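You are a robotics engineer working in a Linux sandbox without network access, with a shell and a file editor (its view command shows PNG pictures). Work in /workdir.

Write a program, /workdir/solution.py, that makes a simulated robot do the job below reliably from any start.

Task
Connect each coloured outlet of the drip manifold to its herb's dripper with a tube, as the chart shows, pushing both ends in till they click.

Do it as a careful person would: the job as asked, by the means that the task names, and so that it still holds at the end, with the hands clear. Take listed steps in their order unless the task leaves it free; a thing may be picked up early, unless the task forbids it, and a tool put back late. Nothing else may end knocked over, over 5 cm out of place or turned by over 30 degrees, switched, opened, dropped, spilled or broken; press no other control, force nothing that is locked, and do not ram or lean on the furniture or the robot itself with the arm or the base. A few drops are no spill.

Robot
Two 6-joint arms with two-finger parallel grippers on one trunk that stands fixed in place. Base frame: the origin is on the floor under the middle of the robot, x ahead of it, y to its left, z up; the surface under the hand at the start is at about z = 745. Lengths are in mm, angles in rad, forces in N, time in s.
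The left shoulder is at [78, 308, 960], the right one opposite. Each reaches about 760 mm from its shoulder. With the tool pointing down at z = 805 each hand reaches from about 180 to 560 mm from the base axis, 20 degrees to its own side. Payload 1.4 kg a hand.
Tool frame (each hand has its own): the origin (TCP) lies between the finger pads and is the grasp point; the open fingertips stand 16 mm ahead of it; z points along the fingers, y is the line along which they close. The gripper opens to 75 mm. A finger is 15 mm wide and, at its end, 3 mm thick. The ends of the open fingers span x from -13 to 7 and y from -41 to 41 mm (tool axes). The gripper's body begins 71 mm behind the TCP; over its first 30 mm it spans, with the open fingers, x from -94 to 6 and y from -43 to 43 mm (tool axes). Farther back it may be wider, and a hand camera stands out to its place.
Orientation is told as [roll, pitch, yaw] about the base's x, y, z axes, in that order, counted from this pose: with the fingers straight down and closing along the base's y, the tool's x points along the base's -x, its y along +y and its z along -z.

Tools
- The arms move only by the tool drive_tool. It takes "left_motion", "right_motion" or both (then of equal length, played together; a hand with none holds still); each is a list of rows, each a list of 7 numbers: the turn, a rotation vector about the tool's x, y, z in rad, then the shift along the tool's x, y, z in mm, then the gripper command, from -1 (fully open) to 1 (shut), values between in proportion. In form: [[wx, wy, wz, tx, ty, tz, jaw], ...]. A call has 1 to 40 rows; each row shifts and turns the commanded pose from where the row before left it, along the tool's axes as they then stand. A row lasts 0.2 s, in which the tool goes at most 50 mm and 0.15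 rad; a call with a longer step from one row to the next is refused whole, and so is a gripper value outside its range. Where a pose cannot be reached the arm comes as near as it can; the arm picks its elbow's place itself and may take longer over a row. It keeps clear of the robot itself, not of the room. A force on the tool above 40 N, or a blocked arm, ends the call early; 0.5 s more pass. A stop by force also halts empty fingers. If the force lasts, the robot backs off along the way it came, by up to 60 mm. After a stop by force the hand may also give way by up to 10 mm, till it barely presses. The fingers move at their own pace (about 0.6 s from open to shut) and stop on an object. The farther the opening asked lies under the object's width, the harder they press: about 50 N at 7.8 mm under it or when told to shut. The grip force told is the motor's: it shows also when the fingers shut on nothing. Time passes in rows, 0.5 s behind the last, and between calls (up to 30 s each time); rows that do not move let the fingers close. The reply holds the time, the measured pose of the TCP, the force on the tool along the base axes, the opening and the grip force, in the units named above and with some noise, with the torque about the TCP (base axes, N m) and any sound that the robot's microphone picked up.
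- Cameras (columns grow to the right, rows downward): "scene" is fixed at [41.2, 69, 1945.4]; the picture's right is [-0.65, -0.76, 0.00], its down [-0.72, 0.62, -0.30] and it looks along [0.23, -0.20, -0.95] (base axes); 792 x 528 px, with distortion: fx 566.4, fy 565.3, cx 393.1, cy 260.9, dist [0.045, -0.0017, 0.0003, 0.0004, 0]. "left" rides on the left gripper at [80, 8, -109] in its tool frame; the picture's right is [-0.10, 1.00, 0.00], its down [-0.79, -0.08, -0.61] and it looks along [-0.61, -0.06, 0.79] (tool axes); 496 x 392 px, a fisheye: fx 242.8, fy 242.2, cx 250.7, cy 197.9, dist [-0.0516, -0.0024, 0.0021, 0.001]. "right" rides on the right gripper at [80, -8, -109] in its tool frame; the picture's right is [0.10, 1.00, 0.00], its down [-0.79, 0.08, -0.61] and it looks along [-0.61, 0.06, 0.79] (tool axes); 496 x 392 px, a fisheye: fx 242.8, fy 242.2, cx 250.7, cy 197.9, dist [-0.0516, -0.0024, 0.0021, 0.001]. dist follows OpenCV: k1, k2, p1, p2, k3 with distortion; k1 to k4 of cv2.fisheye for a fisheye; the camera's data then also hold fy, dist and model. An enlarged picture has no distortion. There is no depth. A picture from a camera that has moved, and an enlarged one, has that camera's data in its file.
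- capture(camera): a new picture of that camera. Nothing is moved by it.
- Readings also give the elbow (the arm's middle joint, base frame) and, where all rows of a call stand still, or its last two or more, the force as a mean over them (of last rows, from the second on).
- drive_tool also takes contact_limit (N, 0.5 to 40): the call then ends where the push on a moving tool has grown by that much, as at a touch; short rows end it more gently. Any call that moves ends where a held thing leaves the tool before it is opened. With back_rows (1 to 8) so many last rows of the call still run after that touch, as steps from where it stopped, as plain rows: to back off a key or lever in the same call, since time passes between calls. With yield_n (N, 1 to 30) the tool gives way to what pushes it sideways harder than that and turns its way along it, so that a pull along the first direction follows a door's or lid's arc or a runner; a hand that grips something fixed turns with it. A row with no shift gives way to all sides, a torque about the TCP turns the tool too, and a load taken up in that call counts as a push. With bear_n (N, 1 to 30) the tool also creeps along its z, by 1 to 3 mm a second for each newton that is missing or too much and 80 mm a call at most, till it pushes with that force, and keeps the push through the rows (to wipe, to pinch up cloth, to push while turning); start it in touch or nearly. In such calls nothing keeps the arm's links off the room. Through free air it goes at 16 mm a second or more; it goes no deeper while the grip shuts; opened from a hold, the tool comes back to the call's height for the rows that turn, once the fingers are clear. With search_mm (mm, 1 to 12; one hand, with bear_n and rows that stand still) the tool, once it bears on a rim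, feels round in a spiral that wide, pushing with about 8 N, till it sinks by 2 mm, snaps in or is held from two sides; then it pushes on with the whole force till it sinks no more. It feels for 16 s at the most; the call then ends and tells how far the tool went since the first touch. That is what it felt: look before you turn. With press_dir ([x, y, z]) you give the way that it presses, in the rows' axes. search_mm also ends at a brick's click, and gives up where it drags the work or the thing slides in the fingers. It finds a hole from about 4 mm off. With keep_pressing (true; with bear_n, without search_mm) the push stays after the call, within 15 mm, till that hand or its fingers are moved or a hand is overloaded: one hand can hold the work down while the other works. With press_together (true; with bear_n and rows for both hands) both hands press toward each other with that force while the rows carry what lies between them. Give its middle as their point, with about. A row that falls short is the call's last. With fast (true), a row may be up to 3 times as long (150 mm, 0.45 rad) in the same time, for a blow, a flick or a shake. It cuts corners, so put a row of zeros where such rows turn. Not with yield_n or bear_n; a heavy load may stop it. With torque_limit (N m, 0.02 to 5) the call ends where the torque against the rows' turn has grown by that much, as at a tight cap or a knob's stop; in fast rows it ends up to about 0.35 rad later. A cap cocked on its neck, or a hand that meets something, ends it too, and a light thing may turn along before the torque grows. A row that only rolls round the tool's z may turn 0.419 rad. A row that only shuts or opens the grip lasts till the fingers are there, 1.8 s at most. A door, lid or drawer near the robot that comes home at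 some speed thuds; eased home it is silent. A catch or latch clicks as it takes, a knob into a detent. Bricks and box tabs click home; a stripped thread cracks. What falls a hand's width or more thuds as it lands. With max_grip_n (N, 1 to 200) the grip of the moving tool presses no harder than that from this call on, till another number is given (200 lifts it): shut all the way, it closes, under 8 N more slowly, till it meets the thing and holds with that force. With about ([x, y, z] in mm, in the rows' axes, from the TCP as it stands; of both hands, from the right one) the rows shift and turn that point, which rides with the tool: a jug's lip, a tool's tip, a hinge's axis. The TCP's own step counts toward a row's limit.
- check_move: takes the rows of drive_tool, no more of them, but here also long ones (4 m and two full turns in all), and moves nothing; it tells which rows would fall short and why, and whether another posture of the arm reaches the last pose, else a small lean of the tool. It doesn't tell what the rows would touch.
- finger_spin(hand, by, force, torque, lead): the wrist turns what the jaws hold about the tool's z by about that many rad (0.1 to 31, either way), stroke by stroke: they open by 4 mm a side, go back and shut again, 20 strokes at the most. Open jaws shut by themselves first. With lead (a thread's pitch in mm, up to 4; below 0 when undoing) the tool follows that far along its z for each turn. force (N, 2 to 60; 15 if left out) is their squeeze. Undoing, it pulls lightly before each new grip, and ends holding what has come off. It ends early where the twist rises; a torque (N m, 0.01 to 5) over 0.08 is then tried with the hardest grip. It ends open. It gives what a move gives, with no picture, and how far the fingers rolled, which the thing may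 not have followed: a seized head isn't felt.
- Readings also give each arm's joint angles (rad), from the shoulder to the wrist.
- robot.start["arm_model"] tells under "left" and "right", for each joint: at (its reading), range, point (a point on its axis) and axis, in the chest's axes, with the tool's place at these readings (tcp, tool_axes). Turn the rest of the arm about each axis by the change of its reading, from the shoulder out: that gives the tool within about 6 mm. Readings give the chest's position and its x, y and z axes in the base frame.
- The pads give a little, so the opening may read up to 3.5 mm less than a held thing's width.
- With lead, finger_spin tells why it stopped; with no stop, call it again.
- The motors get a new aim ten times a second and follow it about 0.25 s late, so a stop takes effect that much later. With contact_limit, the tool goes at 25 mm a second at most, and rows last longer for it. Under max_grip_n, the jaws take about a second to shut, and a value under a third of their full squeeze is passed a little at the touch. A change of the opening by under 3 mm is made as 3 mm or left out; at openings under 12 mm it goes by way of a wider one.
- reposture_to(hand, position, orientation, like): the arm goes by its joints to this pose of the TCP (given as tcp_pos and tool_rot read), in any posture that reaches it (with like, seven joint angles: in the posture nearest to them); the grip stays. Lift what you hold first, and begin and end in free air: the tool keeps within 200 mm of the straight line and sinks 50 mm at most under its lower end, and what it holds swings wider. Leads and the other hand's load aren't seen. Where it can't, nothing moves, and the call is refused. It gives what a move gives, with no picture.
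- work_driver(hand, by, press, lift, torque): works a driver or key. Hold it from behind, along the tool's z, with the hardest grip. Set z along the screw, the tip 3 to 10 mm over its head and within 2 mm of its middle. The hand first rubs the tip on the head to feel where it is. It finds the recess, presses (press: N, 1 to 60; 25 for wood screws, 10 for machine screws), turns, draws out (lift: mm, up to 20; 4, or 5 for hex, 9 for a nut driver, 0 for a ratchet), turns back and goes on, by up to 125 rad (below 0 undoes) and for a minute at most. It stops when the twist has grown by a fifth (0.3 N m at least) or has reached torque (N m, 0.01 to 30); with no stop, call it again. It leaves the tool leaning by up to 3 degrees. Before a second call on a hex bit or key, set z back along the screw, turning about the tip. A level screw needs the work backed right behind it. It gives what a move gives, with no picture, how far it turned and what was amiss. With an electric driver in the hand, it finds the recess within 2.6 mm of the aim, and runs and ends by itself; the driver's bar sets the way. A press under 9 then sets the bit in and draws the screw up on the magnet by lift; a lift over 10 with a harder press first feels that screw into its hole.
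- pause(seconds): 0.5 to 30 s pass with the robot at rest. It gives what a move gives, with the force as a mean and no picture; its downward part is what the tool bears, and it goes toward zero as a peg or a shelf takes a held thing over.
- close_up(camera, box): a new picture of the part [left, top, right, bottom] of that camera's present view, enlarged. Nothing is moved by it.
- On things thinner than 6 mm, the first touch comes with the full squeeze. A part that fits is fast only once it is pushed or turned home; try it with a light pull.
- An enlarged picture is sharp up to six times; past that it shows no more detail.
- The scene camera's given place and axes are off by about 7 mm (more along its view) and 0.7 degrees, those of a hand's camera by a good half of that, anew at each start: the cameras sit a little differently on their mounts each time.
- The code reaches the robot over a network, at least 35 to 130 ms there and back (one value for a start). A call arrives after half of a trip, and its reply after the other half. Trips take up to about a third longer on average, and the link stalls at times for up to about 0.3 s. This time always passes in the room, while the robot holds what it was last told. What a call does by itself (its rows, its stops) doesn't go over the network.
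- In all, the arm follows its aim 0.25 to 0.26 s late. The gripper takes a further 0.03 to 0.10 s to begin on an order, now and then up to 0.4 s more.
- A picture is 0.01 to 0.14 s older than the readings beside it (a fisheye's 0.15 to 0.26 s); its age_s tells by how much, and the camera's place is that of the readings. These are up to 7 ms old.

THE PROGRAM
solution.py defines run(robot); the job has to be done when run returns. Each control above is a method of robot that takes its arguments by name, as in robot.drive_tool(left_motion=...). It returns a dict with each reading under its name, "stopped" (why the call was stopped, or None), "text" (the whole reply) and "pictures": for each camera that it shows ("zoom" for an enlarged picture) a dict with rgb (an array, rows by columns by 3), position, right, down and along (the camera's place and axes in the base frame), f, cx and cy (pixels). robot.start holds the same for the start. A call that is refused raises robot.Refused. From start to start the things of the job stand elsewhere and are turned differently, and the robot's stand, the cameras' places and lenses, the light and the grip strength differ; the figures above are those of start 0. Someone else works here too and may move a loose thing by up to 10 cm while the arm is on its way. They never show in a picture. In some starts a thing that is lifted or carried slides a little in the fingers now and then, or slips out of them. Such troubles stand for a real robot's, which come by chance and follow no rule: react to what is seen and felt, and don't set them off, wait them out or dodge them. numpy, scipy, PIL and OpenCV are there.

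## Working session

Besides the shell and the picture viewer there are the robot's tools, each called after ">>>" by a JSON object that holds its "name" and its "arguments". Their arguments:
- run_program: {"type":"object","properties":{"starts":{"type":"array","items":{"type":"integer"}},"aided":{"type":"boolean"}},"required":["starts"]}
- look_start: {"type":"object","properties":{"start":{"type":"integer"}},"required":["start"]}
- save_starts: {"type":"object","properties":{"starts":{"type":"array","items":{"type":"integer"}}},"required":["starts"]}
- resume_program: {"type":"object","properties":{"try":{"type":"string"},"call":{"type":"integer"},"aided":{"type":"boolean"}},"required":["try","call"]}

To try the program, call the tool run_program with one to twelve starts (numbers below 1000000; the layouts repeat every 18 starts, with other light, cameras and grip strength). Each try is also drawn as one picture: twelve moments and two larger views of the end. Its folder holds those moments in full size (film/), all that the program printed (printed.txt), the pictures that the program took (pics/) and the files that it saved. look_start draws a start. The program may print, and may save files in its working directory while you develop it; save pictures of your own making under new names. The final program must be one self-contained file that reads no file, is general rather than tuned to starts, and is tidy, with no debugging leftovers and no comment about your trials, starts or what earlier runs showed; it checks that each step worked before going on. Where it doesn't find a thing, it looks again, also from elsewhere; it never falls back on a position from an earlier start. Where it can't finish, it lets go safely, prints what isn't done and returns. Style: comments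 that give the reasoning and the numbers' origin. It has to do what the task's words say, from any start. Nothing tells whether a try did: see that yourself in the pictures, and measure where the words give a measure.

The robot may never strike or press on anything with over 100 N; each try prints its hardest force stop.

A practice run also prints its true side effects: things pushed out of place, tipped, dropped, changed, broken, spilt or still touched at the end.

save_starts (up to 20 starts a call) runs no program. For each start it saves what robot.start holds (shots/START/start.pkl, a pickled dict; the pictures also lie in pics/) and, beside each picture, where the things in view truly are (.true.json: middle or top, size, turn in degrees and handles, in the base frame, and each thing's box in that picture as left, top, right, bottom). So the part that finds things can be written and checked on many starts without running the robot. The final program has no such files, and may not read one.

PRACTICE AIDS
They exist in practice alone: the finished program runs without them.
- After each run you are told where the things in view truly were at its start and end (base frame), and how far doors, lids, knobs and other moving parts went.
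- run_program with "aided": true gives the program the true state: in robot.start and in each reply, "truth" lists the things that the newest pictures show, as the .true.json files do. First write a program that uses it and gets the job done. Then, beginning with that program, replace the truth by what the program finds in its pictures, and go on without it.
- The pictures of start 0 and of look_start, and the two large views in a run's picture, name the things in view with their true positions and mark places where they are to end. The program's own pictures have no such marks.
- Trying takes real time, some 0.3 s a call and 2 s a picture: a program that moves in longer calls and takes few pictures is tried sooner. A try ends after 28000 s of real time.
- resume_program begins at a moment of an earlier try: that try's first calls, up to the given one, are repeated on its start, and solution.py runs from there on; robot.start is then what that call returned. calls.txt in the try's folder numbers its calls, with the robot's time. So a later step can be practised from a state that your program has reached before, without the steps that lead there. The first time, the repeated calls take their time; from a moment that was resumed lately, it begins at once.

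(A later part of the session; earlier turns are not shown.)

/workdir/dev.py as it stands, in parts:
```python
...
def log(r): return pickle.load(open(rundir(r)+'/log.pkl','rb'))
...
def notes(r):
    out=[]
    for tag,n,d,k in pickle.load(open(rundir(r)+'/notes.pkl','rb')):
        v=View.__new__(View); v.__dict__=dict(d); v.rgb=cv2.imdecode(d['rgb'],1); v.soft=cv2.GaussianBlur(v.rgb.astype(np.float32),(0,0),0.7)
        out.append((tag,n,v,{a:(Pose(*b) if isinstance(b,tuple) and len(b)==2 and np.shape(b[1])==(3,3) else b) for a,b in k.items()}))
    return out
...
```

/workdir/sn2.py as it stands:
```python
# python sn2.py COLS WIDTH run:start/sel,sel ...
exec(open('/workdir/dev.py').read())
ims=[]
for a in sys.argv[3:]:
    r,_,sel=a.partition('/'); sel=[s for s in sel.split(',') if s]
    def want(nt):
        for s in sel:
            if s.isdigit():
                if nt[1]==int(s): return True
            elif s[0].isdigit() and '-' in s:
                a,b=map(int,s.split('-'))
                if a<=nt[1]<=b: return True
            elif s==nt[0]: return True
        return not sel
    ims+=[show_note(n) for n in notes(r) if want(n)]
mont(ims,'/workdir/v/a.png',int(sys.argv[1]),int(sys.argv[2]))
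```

View /workdir/runs/027_start2/film.png

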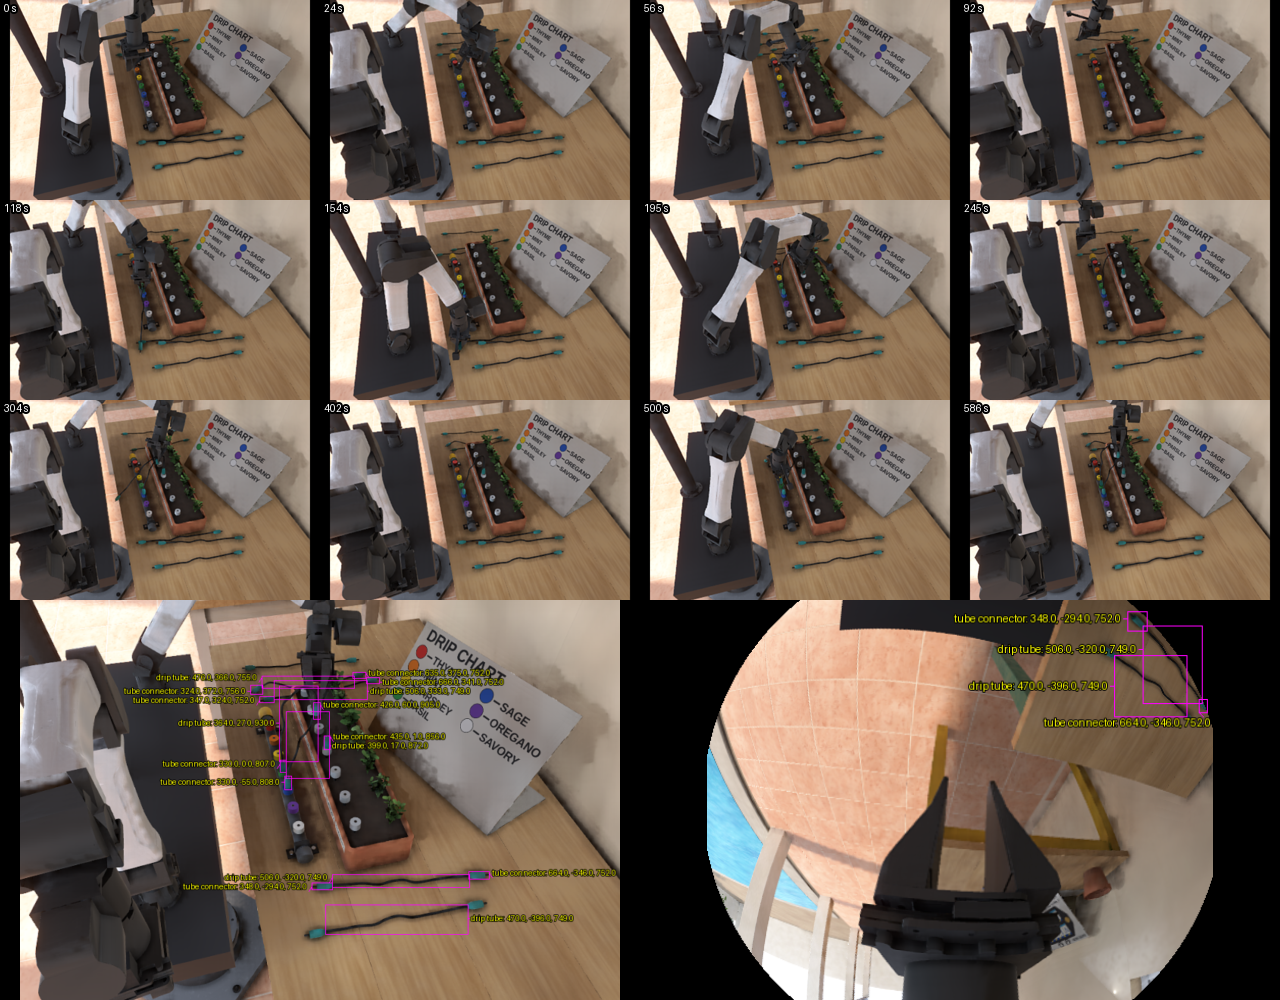

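```bash
cd /workdir; python sn2.py 4 1600 27:2/160-200,scene; python - <<'E'
exec(open('dev.py').read())
for t,n,v,k in notes('27:2'): print(t,n,end='; ')
E
```

```text
survey 5; survey 7; survey 9; survey 11; survey 13; zone 15; zoom 16; zoom 17; zoom 18; survey 21; survey 23; survey 25; survey 27; survey 29; zone 31; zoom 32; zoom 33; zoom 34; rest 37; rest 39; rest 42; held 45; scene 48; scene 50; rig 51; both 52; both 60; both 62; both 65; both 69; scene 72; zone 75; zoom 76; zoom 77; zoom 78; zoom 79; zoom 80; rest 82; rest 84; rest 88; held 91; scene 93; scene 95; rig 96; both 97; both 107; both 109; both 114; both 118; both 122; both 128; both 132; scene 135; rest 138; scene 139; zone 143; zoom 144; zoom 145; zoom 146; zone 149; zoom 150; zoom 151; zoom 152; rest 155; rest 157; rest 160; held 163; scene 165; scene 167; rig 168; both 169; both 179; both 189; both 199; both 201; both 206; both 212; both 218; both 224; both 230; both 236; scene 238; zone 248; zoom 249; zoom 250; zone 253; zoom 254; zoom 255; zoom 256; zone 258; zoom 259; zone 262; zoom 263; zone 265; zone 268; rest 272; scene 273; zone 277; zoom 278; zoom 279; zone 282; zoom 283; zoom 284; zoom 285; zone 287; zoom 288; zone 291; zoom 292; zone 294; zoom 295; zone 298; zoom 299; rest 301; rest 303; rest 306; held 309; scene 311; scene 313; rig 314; both 315; both 323; both 325; both 328; both 332; scene 335; zone 338; zoom 339; zoom 340; rest 342; rest 344; rest 348; held 351; scene 353; scene 355; rig 356; both 357; both 367; both 377; both 387; both 389; scene 394; 
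```

View /workdir/v/a.png

```text
read_image /workdir/v/a.png failed: ret.returncode=1, ret.stderr=b'convert: the picture is 6400x9600 pixels; each side may be at most 4096\n'
```

```bash
cd /workdir; cat mont.py; python sn2.py 4 400 27:2/165,167,168,169,179,189,199,201,206,238,355,356,357,367,389,394
```

```text
import sys,glob
from PIL import Image, ImageDraw
def mont(fs,out,cols=3,w=528):
    ims=[Image.open(f).convert('RGB') if isinstance(f,str) else Image.fromarray(f) for f in fs]
    ims=[im.resize((w,int(im.size[1]*w/im.size[0])),Image.LANCZOS) for im in ims]
    h=max(i.size[1] for i in ims); rows=(len(ims)+cols-1)//cols
    o=Image.new('RGB',(w*cols,h*rows))
    for i,(im,f) in enumerate(zip(ims,fs)):
        if isinstance(f,str): ImageDraw.Draw(im).text((3,3),f.split('/')[-1],fill=(255,255,0))
        o.paste(im,((i%cols)*w,(i//cols)*h))
    o.save(out)
if __name__=='__main__':
    run=sys.argv[1]; R=sorted(glob.glob('/workdir/runs/*'))[-1] if run=='last' else glob.glob(f'/workdir/runs/{run}*')[0]
    cols=int(sys.argv[2]); w=int(sys.argv[3]); sel=sys.argv[4:]
    fs=sorted(glob.glob(R+'/pics/*.png'))
    if sel:
        o=[]
        for s in sel:
            if '-' in s: a,b=map(int,s.split('-')); o+=[f for f in fs if a<=int(f.split('/')[-1].split('_')[0])<=b]
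            elif s.isdigit(): o+=[f for f in fs if int(f.split('/')[-1].split('_')[0])==int(s)]
            else: o+=[f for f in fs if s in f.split('/')[-1]]
        fs=o
    else: fs=fs[3:]
    mont(fs,'/workdir/v/a.png',cols,w)
```

View /workdir/v/a.png

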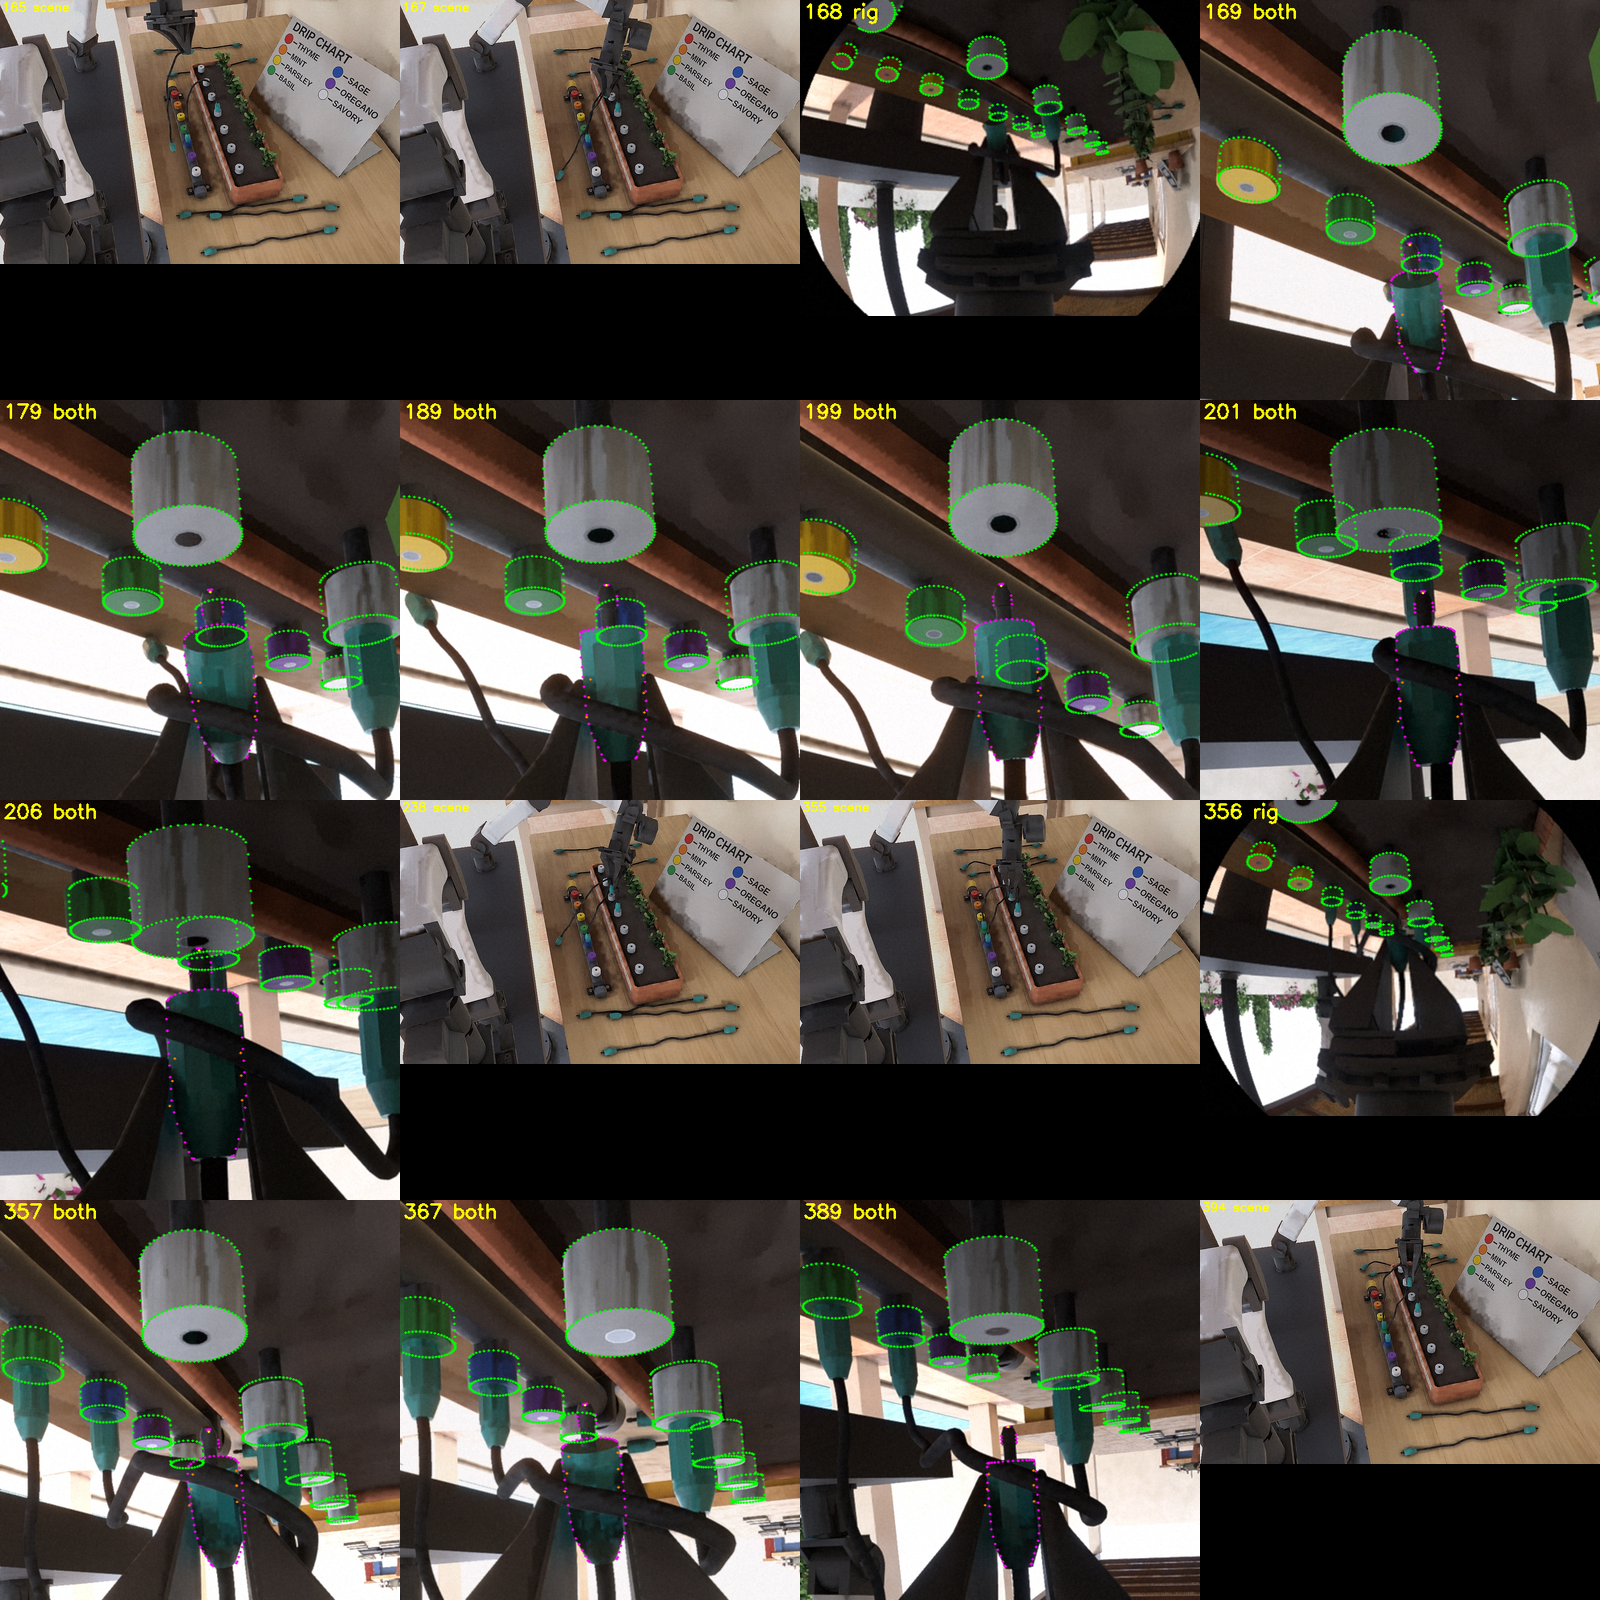

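```bash
cd /workdir; python - <<'E'
exec(open('dev.py').read())
L=log('27:2')
for n in (72,135,139,143,165,167,168,238,258,262,265,268,273,335,353,355,394):
    for t in L[n][2].get('truth',[]):
        if t['name']=='drip tube' and t['centre'][2]>780: print(n,t)
E
python sn2.py 3 530 27:2/135,139,273,258,262,265,268,335,353
```

```text
72 {'name': 'drip tube', 'centre': [305.0, -164.0, 828.0], 'corners': [[330.0, -56.0, 832.0], [330.0, -56.0, 832.0], [271.0, -280.0, 766.0], [271.0, -280.0, 766.0]], 'top_z': 863.0}
135 {'name': 'drip tube', 'centre': [373.0, -11.0, 907.0], 'corners': [[434.0, 1.0, 881.0], [402.0, 20.0, 952.0], [330.0, -54.0, 838.0], [330.0, -55.0, 826.0]], 'top_z': 954.0}
139 {'name': 'drip tube', 'centre': [373.0, -15.0, 909.0], 'corners': [[434.0, 1.0, 881.0], [416.0, 9.0, 943.0], [337.0, -33.0, 911.0], [330.0, -55.0, 826.0]], 'top_z': 957.0}
143 {'name': 'drip tube', 'centre': [373.0, -15.0, 909.0], 'corners': [[434.0, 1.0, 881.0], [416.0, 9.0, 943.0], [337.0, -33.0, 911.0], [330.0, -55.0, 826.0]], 'top_z': 957.0}
165 {'name': 'drip tube', 'centre': [290.0, -76.0, 987.0], 'corners': [[340.0, -24.0, 1081.0], [340.0, -24.0, 1081.0], [276.0, -100.0, 864.0], [277.0, -100.0, 852.0]], 'top_z': 1086.0}
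165 {'name': 'drip tube', 'centre': [373.0, -15.0, 909.0], 'corners': [[434.0, 1.0, 881.0], [416.0, 9.0, 943.0], [330.0, -54.0, 838.0], [330.0, -55.0, 826.0]], 'top_z': 957.0}
167 {'name': 'drip tube', 'centre': [323.0, -59.0, 852.0], 'corners': [[403.0, 31.0, 887.0], [403.0, 31.0, 887.0], [237.0, -130.0, 770.0], [237.0, -130.0, 770.0]], 'top_z': 902.0}
167 {'name': 'drip tube', 'centre': [392.0, 12.0, 879.0], 'corners': [[445.0, 41.0, 905.0], [420.0, 66.0, 892.0], [330.0, -55.0, 826.0], [330.0, -55.0, 826.0]], 'top_z': 905.0}
168 {'name': 'drip tube', 'centre': [320.0, -57.0, 852.0], 'corners': [[403.0, 31.0, 887.0], [403.0, 31.0, 887.0], [234.0, -129.0, 770.0], [234.0, -129.0, 770.0]], 'top_z': 902.0}
168 {'name': 'drip tube', 'centre': [392.0, 12.0, 879.0], 'corners': [[445.0, 40.0, 904.0], [420.0, 66.0, 892.0], [330.0, -55.0, 826.0], [330.0, -55.0, 826.0]], 'top_z': 905.0}
238 {'name': 'drip tube', 'centre': [345.0, 26.0, 873.0], 'corners': [[434.0, 70.0, 888.0], [435.0, 70.0, 894.0], [257.0, -3.0, 778.0], [257.0, -3.0, 778.0]], 'top_z': 924.0}
238 {'name': 'drip tube', 'centre': [401.0, 21.0, 862.0], 'corners': [[452.0, 61.0, 878.0], [434.0, 78.0, 864.0], [331.0, -54.0, 826.0], [331.0, -54.0, 826.0]], 'top_z': 891.0}
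258 {'name': 'drip tube', 'centre': [397.0, 17.0, 873.0], 'corners': [[448.0, 59.0, 896.0], [426.0, 73.0, 883.0], [331.0, -54.0, 826.0], [331.0, -54.0, 826.0]], 'top_z': 897.0}
262 {'name': 'drip tube', 'centre': [397.0, 18.0, 870.0], 'corners': [[449.0, 59.0, 890.0], [427.0, 73.0, 877.0], [331.0, -54.0, 826.0], [331.0, -54.0, 826.0]], 'top_z': 895.0}
265 {'name': 'drip tube', 'centre': [397.0, 17.0, 873.0], 'corners': [[448.0, 59.0, 896.0], [426.0, 73.0, 884.0], [331.0, -54.0, 826.0], [331.0, -54.0, 826.0]], 'top_z': 897.0}
268 {'name': 'drip tube', 'centre': [397.0, 17.0, 873.0], 'corners': [[448.0, 59.0, 896.0], [426.0, 73.0, 884.0], [331.0, -54.0, 826.0], [331.0, -54.0, 826.0]], 'top_z': 897.0}
273 {'name': 'drip tube', 'centre': [397.0, 17.0, 873.0], 'corners': [[448.0, 59.0, 896.0], [426.0, 73.0, 884.0], [331.0, -54.0, 826.0], [331.0, -54.0, 826.0]], 'top_z': 897.0}
335 {'name': 'drip tube', 'centre': [313.0, 108.0, 832.0], 'corners': [[330.0, 0.0, 832.0], [291.0, 225.0, 769.0], [291.0, 225.0, 769.0], [330.0, 0.0, 832.0]], 'top_z': 867.0}
335 {'name': 'drip tube', 'centre': [397.0, 15.0, 874.0], 'corners': [[447.0, 57.0, 897.0], [425.0, 70.0, 886.0], [331.0, -56.0, 826.0], [331.0, -56.0, 826.0]], 'top_z': 898.0}
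353 {'name': 'drip tube', 'centre': [361.0, -12.0, 936.0], 'corners': [[417.0, 15.0, 972.0], [422.0, 29.0, 953.0], [328.0, -1.0, 868.0], [342.0, -36.0, 963.0]], 'top_z': 994.0}
353 {'name': 'drip tube', 'centre': [397.0, 15.0, 874.0], 'corners': [[447.0, 57.0, 897.0], [425.0, 70.0, 886.0], [331.0, -56.0, 826.0], [331.0, -56.0, 826.0]], 'top_z': 898.0}
355 {'name': 'drip tube', 'centre': [364.0, -7.0, 916.0], 'corners': [[418.0, 17.0, 909.0], [422.0, 29.0, 889.0], [326.0, -2.0, 874.0], [336.0, -27.0, 942.0]], 'top_z': 967.0}
355 {'name': 'drip tube', 'centre': [399.0, 14.0, 869.0], 'corners': [[452.0, 56.0, 886.0], [430.0, 69.0, 873.0], [331.0, -56.0, 826.0], [331.0, -56.0, 826.0]], 'top_z': 895.0}
394 {'name': 'drip tube', 'centre': [364.0, 27.0, 930.0], 'corners': [[427.0, 65.0, 929.0], [426.0, 66.0, 941.0], [329.0, 5.0, 873.0], [330.0, -2.0, 844.0]], 'top_z': 984.0}
394 {'name': 'drip tube', 'centre': [399.0, 17.0, 872.0], 'corners': [[451.0, 59.0, 893.0], [429.0, 72.0, 881.0], [331.0, -54.0, 826.0], [331.0, -54.0, 826.0]], 'top_z': 896.0}
```

View /workdir/v/a.png

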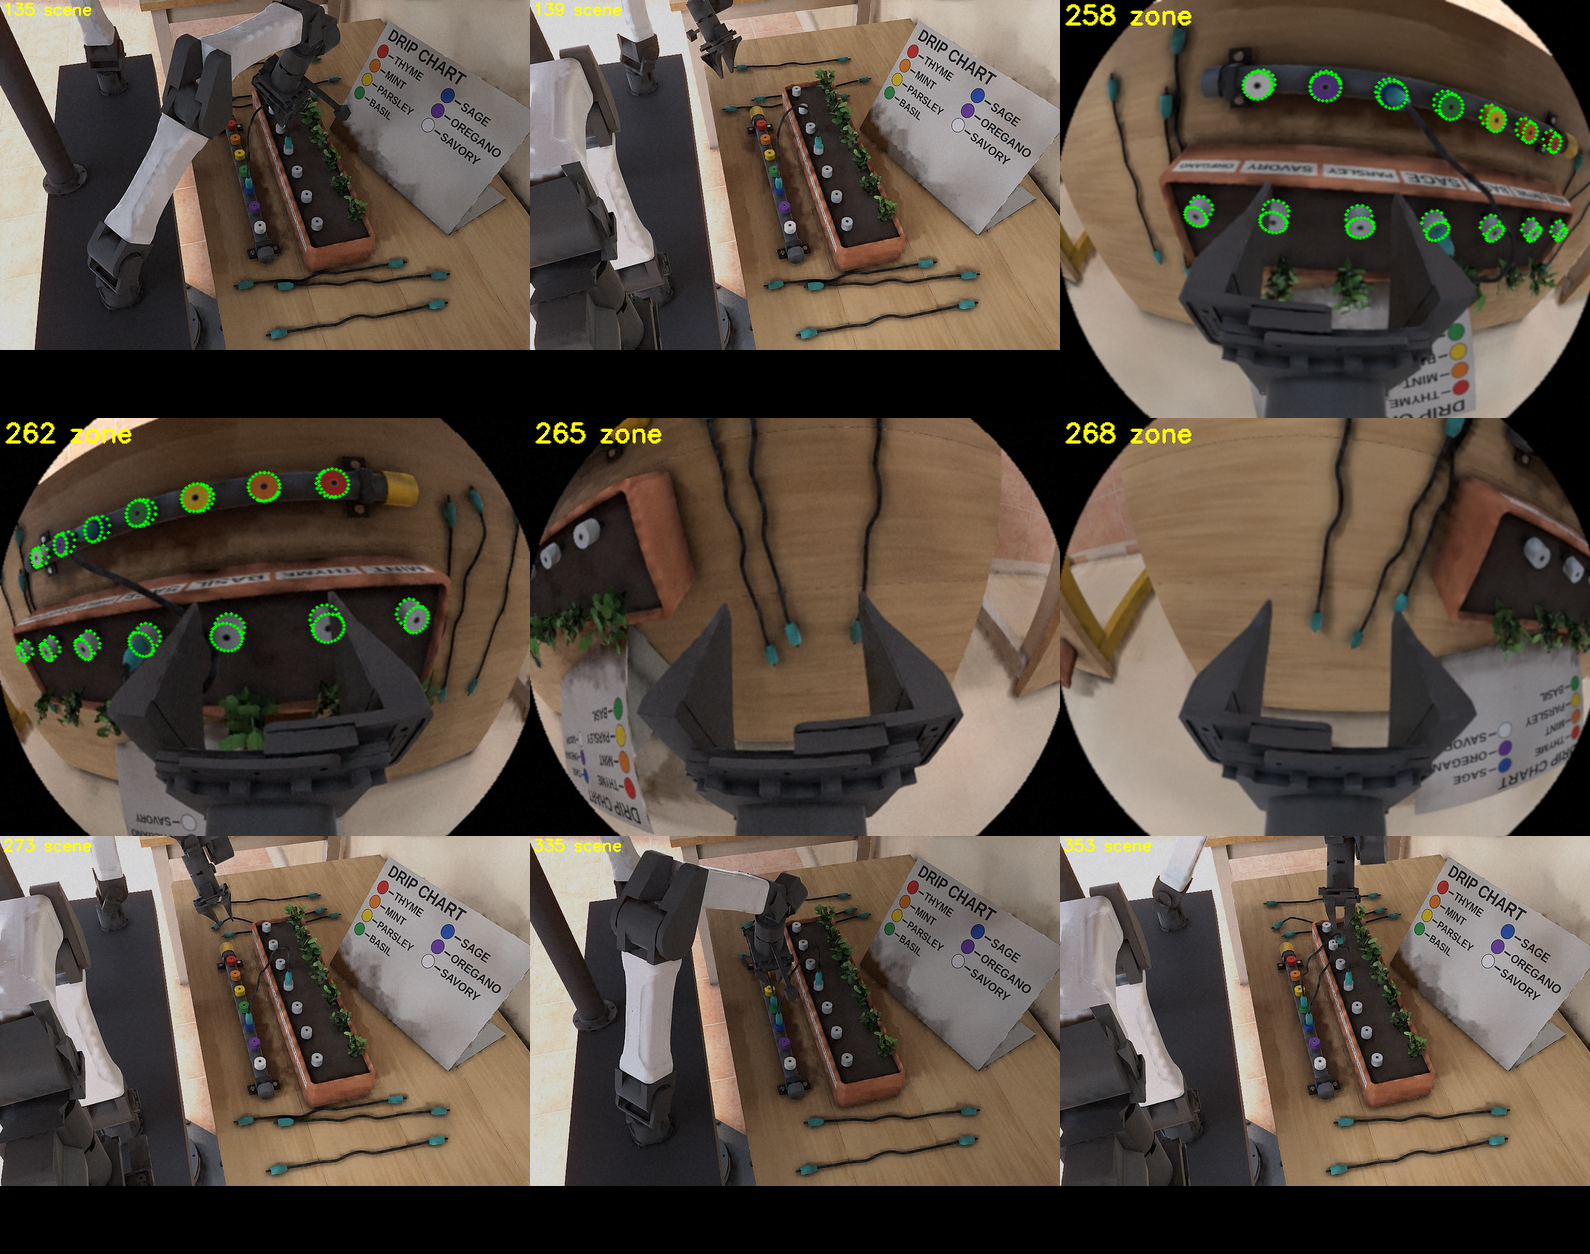

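```bash
cd /workdir; grep -v candidates runs/027_start6/printed.txt | cut -c1-200 | head -70 | grep -v "socket q\|pivot"; grep candidates runs/027_start6/printed.txt | head -2; python sn2.py 5 320 27:2/15,16,17,18,75,76,77,78,79,80,143,144,145,146,259,263,288,292,295,299
```

```text
rig [384.  42. 745.] 1.7097354938098461
loose [(-70, 366, 9, -8), (-73, 312, 6, 1), (-62, 421, 7, -9), (-13, 377, 10, -144), (-81, 368, 10, -41), (-64, 434, -23, -70)]
loose [(-71, 368, 9, -8), (-74, 314, 6, 1), (-64, 423, 7, -9), (-14, 379, 9, -144), (-82, 369, 10, -41), (-66, 436, -23, -70), (-32, -464, 6, 8), (12, -375, -5, 1), (5, -275, -1, -4)]
rig [371.6  51.8 745.7] [array([-70.8, 367.8]), array([-73.8, 313.6]), array([-63.6, 422.5]), array([-13.6, 378.7]), array([-81.6, 369.5]), array([-65.9, 435.6]), array([ -31.8, -463.6]), array([  12.
TUBE (4, 10) left 4 -100 33 70.0
  grasp [ 0.  0. 76.] 34.0
  rest q 0.79 tilt 93 az -179 [-62.3 311.9   6.3] ([318.0, 360.0, 752.0], -89.0, 90)
  grasp [ 0.  0. 76.] 34.0
  rest q 0.75 tilt 94 az -179 [-60.8 311.5   7. ] ([318.0, 360.0, 752.0], -89.0, 90)
  rest q 0.69 tilt 95 az -179 [-63.1 311.7   7.4] ([318.0, 360.0, 752.0], -89.0, 90)
  miss 2.8 [ 2.6 -0.7  1.3] [-3.5 -0.4  2.4]
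  rest q 0.72 tilt 96 az -179 [-63.  312.2   7.9] ([318.0, 360.0, 752.0], -89.0, 90)
  miss 0.8 [0.6 1.  0.9] [-0.1  1.   1.5]
  held slant 75.4 lat 0.1 face [13.   0.5 14.8] over 15.2 q 0.77 tilt 93.8 w 12.6 ([319.0, 360.0, 786.0], -88.0, 90)
  lay az -100 yaw -100 slant 20 lay yaw -100
  held slant 71.2 lat -0.2 face [11.3  0.5 17.8] over 14.8 q 0.74 tilt 36.3 w 12.9 ([375.0, -34.0, 824.0], 178.0, 38)
  held slant 24.6 lat 0.3 face [ 3.7  0.4 23.9] over 16.5 q 0.80 tilt 6.6 w 12.6 ([380.0, -19.0, 819.0], 179.0, 5)
  held slant 26.0 lat 0.1 face [ 3.5  0.5 24.8] over 17.1 q 0.81 tilt 1.3 w 12.6 ([380.0, -7.0, 825.0], 179.0, 1)
  held slant 26.5 lat 0.2 face [ 3.8  0.3 25. ] over 17.4 q 0.88 tilt 1.1 w 12.6 ([377.0, -6.0, 817.0], 179.0, 0)
  held slant 27.6 lat 0.1 face [ 3.8  0.2 24.8] over 17.1 q 0.78 tilt 1.3 w 12.6 ([380.0, -6.0, 813.0], 179.0, 1)
  press 15.0 [ 0.2 -1.1 14.8] ([380.0, -6.0, 811.0], 179.0, 2)
     # 75 ['heard=snap']
  press 22.0 [-1.6 -1.9 20.8] ([380.0, -6.0, 807.0], 179.0, 2)
  held slant 28.6 lat 0.2 face [ 3.6  0.3 25.1] over 17.2 q 0.70 tilt 2.1 w 12.6 ([380.0, -6.0, 807.0], 179.0, 1)
 E2 right 84 landed 256 -103 58 -101 cost 2.2071984540710545
  grasp [ 0.  0. 68.] 34.0
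  rest q 0.87 tilt 66 az -100 [ -56.9 -293.9   11.1] ([323.0, -244.0, 757.0], 159.0, 57)
  grasp [ 0.  0. 68.] 34.0
  rest q 0.83 tilt 66 az -100 [ -57.  -294.3   11.8] ([323.0, -244.0, 757.0], 159.0, 57)
  rest q 0.83 tilt 64 az -101 [ -57.  -294.8   11.8] ([323.0, -244.0, 757.0], 159.0, 57)
  miss -0.8 [-0.2 -1.8 -1.6] [-0.2  0.5  0.3]
  held slant 63.6 lat 0.1 face [11.7  0.2 12.3] over 13.3 q 0.91 tilt 61.5 w 12.9 ([321.0, -243.0, 793.0], 160.0, 57)
  bring yaw 58 slant 20
  held slant 64.2 lat -0.4 face [12.  -0.  11.2] over 13.1 q 0.61 tilt 34.2 w 12.9 ([502.0, 73.0, 879.0], 132.0, 30)
  held slant 47.3 lat -0.3 face [ 8.7  0.1 16.3] over 12.8 q 0.70 tilt 17.2 w 12.9 ([478.0, 59.0, 869.0], 136.0, 17)
  held slant 35.9 lat 0.3 face [ 5.3  0.4 18.9] over 12.5 q 0.66 tilt 4.1 w 12.9 ([490.0, 61.0, 870.0], 139.0, 1)
  held slant 30.4 lat 0.1 face [ 3.1  0.1 20.2] over 12.6 q 0.67 tilt 1.4 w 12.9 ([494.0, 64.0, 867.0], 139.0, 4)
  held slant 30.9 lat 0.2 face [ 3.2 -0.4 20.2] over 12.6 q 0.72 tilt 0.9 w 12.9 ([484.0, 52.0, 867.0], 139.0, 2)
  held slant 31.2 lat 0.0 face [ 3.1  0.2 20.4] over 12.7 q 0.88 tilt 0.4 w 12.9 ([485.0, 52.0, 865.0], 139.0, 3)
  held slant 31.4 lat -0.0 face [ 3.3  1.  20.7] over 13.1 q 0.88 tilt 0.2 w 12.9 ([486.0, 51.0, 865.0], 139.0, 4)
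  held slant 32.4 lat -0.1 face [ 3.   0.1 20.5] over 12.8 q 0.75 tilt 1.0 w 12.9 ([486.0, 50.0, 864.0], 139.0, 3)
  held slant 31.6 lat 0.0 face [ 3.1  0.1 20.7] over 13.0 q 0.83 tilt 0.7 w 12.9 ([484.0, 50.0, 864.0], 139.0, 4)
  held slant 31.8 lat 0.1 face [ 3.   0.4 20.8] over 13.0 q 0.83 tilt 0.5 w 12.9 ([485.0, 50.0, 864.0], 139.0, 3)
  candidates [(np.float64(0.1), -56, -306, 9), (np.float64(3.0), 24, -380, 6), (np.float64(1.8), 17, -277, 17)]
  candidates [(np.float64(4.2), -40, -125, 5), (np.float64(4.3), 19, -378, 7), (np.float64(1.8), 19, -277, 15)]
```

View /workdir/v/a.png

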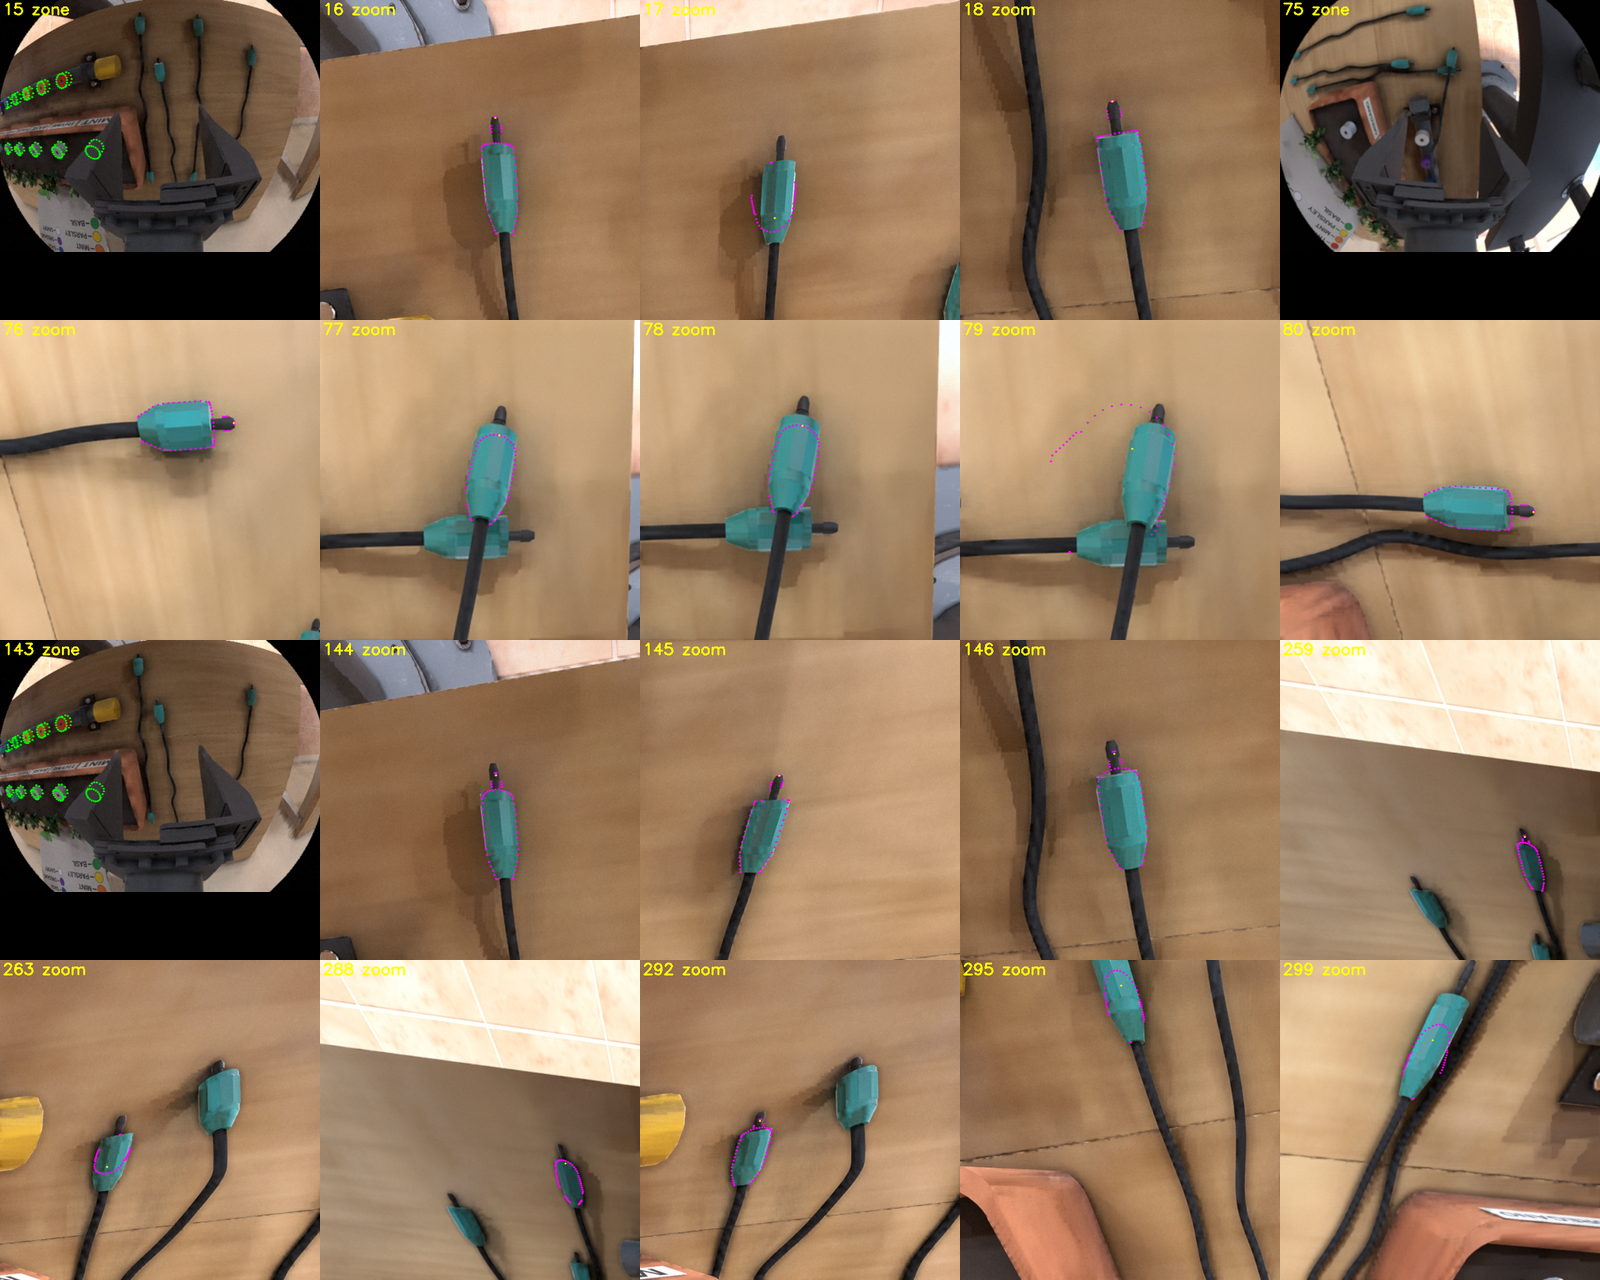

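```bash
cd /workdir; grep -v candidates runs/027_start6/printed.txt | cut -c1-200 | awk '/bring yaw/{f=1} f' | head -40 | cut -c1-130; python - <<'E'
exec(open('dev.py').read())
print([(t,n) for t,n,v,k in notes('27:6') if 95<n<175])
E
python sn2.py 4 400 27:6/96-170
```

```text
  bring yaw 58 slant 20
  held slant 64.2 lat -0.4 face [12.  -0.  11.2] over 13.1 q 0.61 tilt 34.2 w 12.9 ([502.0, 73.0, 879.0], 132.0, 30)
     socket q 0.92 [ 0.4  3.4 -3. ] tip [15.8 -3.1 18.7]
  pivot push 3.0 short 0.7 dz -2.8 give 5.5 [ 1.3  3.2 -0.2] (0.0, 6.0)
  pivot push 3.1 short -4.7 dz -1.3 give 5.6 [1.1 3.  0.8] (0.1, 6.2)
  held slant 47.3 lat -0.3 face [ 8.7  0.1 16.3] over 12.8 q 0.70 tilt 17.2 w 12.9 ([478.0, 59.0, 869.0], 136.0, 17)
     socket q 0.90 [ 2.2  3.4 -1.5] tip [-4.1 10.7  5.1]
  pivot push 3.0 short 1.6 dz -4.3 give 5.4 [ 3.3  3.8 -0.6] (0.0, 6.7)
  pivot push 3.3 short 5.9 dz -2.0 give 5.3 [7.5 8.1 0.1] (0.1, 7.1)
  pivot push 4.4 short 3.8 dz -1.6 give 5.4 [2.5 3.9 0.2] (0.1, 4.7)
  pivot push 5.1 short 1.3 dz -1.5 give 5.4 [2.8 3.9 0.6] (0.1, 5.5)
  held slant 35.9 lat 0.3 face [ 5.3  0.4 18.9] over 12.5 q 0.66 tilt 4.1 w 12.9 ([490.0, 61.0, 870.0], 139.0, 1)
     socket q 0.93 [ 1.5  3.2 -2.3] tip [9.5 1.3 6.1]
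  pivot push 3.0 short 3.1 dz -4.4 give 5.4 [ 3.4  2.9 -0.7] (0.0, 7.2)
  pivot push 3.6 short 6.7 dz -3.4 give 5.4 [ 5.   5.1 -0.5] (0.0, 7.2)
  pivot push 4.8 short 4.8 dz -3.7 give 5.4 [ 1.9  3.2 -1.5] (0.1, 5.6)
  pivot push 5.7 short 3.7 dz -3.5 give 5.4 [4.9 5.  0.1] (0.0, 4.9)
  held slant 30.4 lat 0.1 face [ 3.1  0.1 20.2] over 12.6 q 0.67 tilt 1.4 w 12.9 ([494.0, 64.0, 867.0], 139.0, 4)
     socket q 0.94 [ 1.9  3.3 -2. ] tip [15.4 -0.7  2.6]
  held slant 30.9 lat 0.2 face [ 3.2 -0.4 20.2] over 12.6 q 0.72 tilt 0.9 w 12.9 ([484.0, 52.0, 867.0], 139.0, 2)
     socket q 0.90 [ 2.1  2.3 -2.6] tip [-0.   1.8  3.6]
  held slant 31.2 lat 0.0 face [ 3.1  0.2 20.4] over 12.7 q 0.88 tilt 0.4 w 12.9 ([485.0, 52.0, 865.0], 139.0, 3)
     socket q 0.95 [ 1.9  2.1 -4.6] tip [-0.3  1.3  1. ]
  held slant 31.4 lat -0.0 face [ 3.3  1.  20.7] over 13.1 q 0.88 tilt 0.2 w 12.9 ([486.0, 51.0, 865.0], 139.0, 4)
     socket q 0.94 [ 1.1  3.  -4.4] tip [-0.  -0.7  1. ]
  held slant 32.4 lat -0.1 face [ 3.   0.1 20.5] over 12.8 q 0.75 tilt 1.0 w 12.9 ([486.0, 50.0, 864.0], 139.0, 3)
     socket q 0.85 [ 0.5  3.9 -4.7] tip [-1.9 -1.  -0.2]
  held slant 31.6 lat 0.0 face [ 3.1  0.1 20.7] over 13.0 q 0.83 tilt 0.7 w 12.9 ([484.0, 50.0, 864.0], 139.0, 4)
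     socket q 0.85 [ 0.4  3.8 -4.5] tip [-1.9  0.5 -0.4]
  held slant 31.8 lat 0.1 face [ 3.   0.4 20.8] over 13.0 q 0.83 tilt 0.5 w 12.9 ([485.0, 50.0, 864.0], 139.0, 3)
     socket q 0.84 [ 0.3  4.4 -4.6] tip [-1.6  0.  -0.2]
  held slant 31.3 lat -0.1 face [ 3.2  0.3 20.3] over 12.7 q 0.84 tilt 0.7 w 12.9 ([484.0, 51.0, 865.0], 139.0, 4)
     socket q 0.90 [ 0.7  3.8 -4.7] tip [-1.3  0.9  0.8]
TROUBLE the spigot does not find the hole 157
TROUBLE there is no pose to look from 178
TROUBLE there is no pose to look from 194
TROUBLE there is no pose to look from 209
Traceback (most recent call last):
  File "solution.py", line 1759, in connect
    self.finish_tube(*plugged, *(set(pair) - plugged), lay_anew=setbacks >= 3)
[('scene', 97), ('scene', 99), ('rig', 100), ('both', 101), ('both', 109), ('both', 119), ('both', 129), ('both', 131), ('both', 134), ('both', 138), ('both', 142), ('both', 146), ('both', 152), ('both', 156), ('scene', 158), ('scene', 162), ('scene', 164), ('zone', 170), ('zoom', 171), ('zoom', 172), ('zoom', 173)]
```

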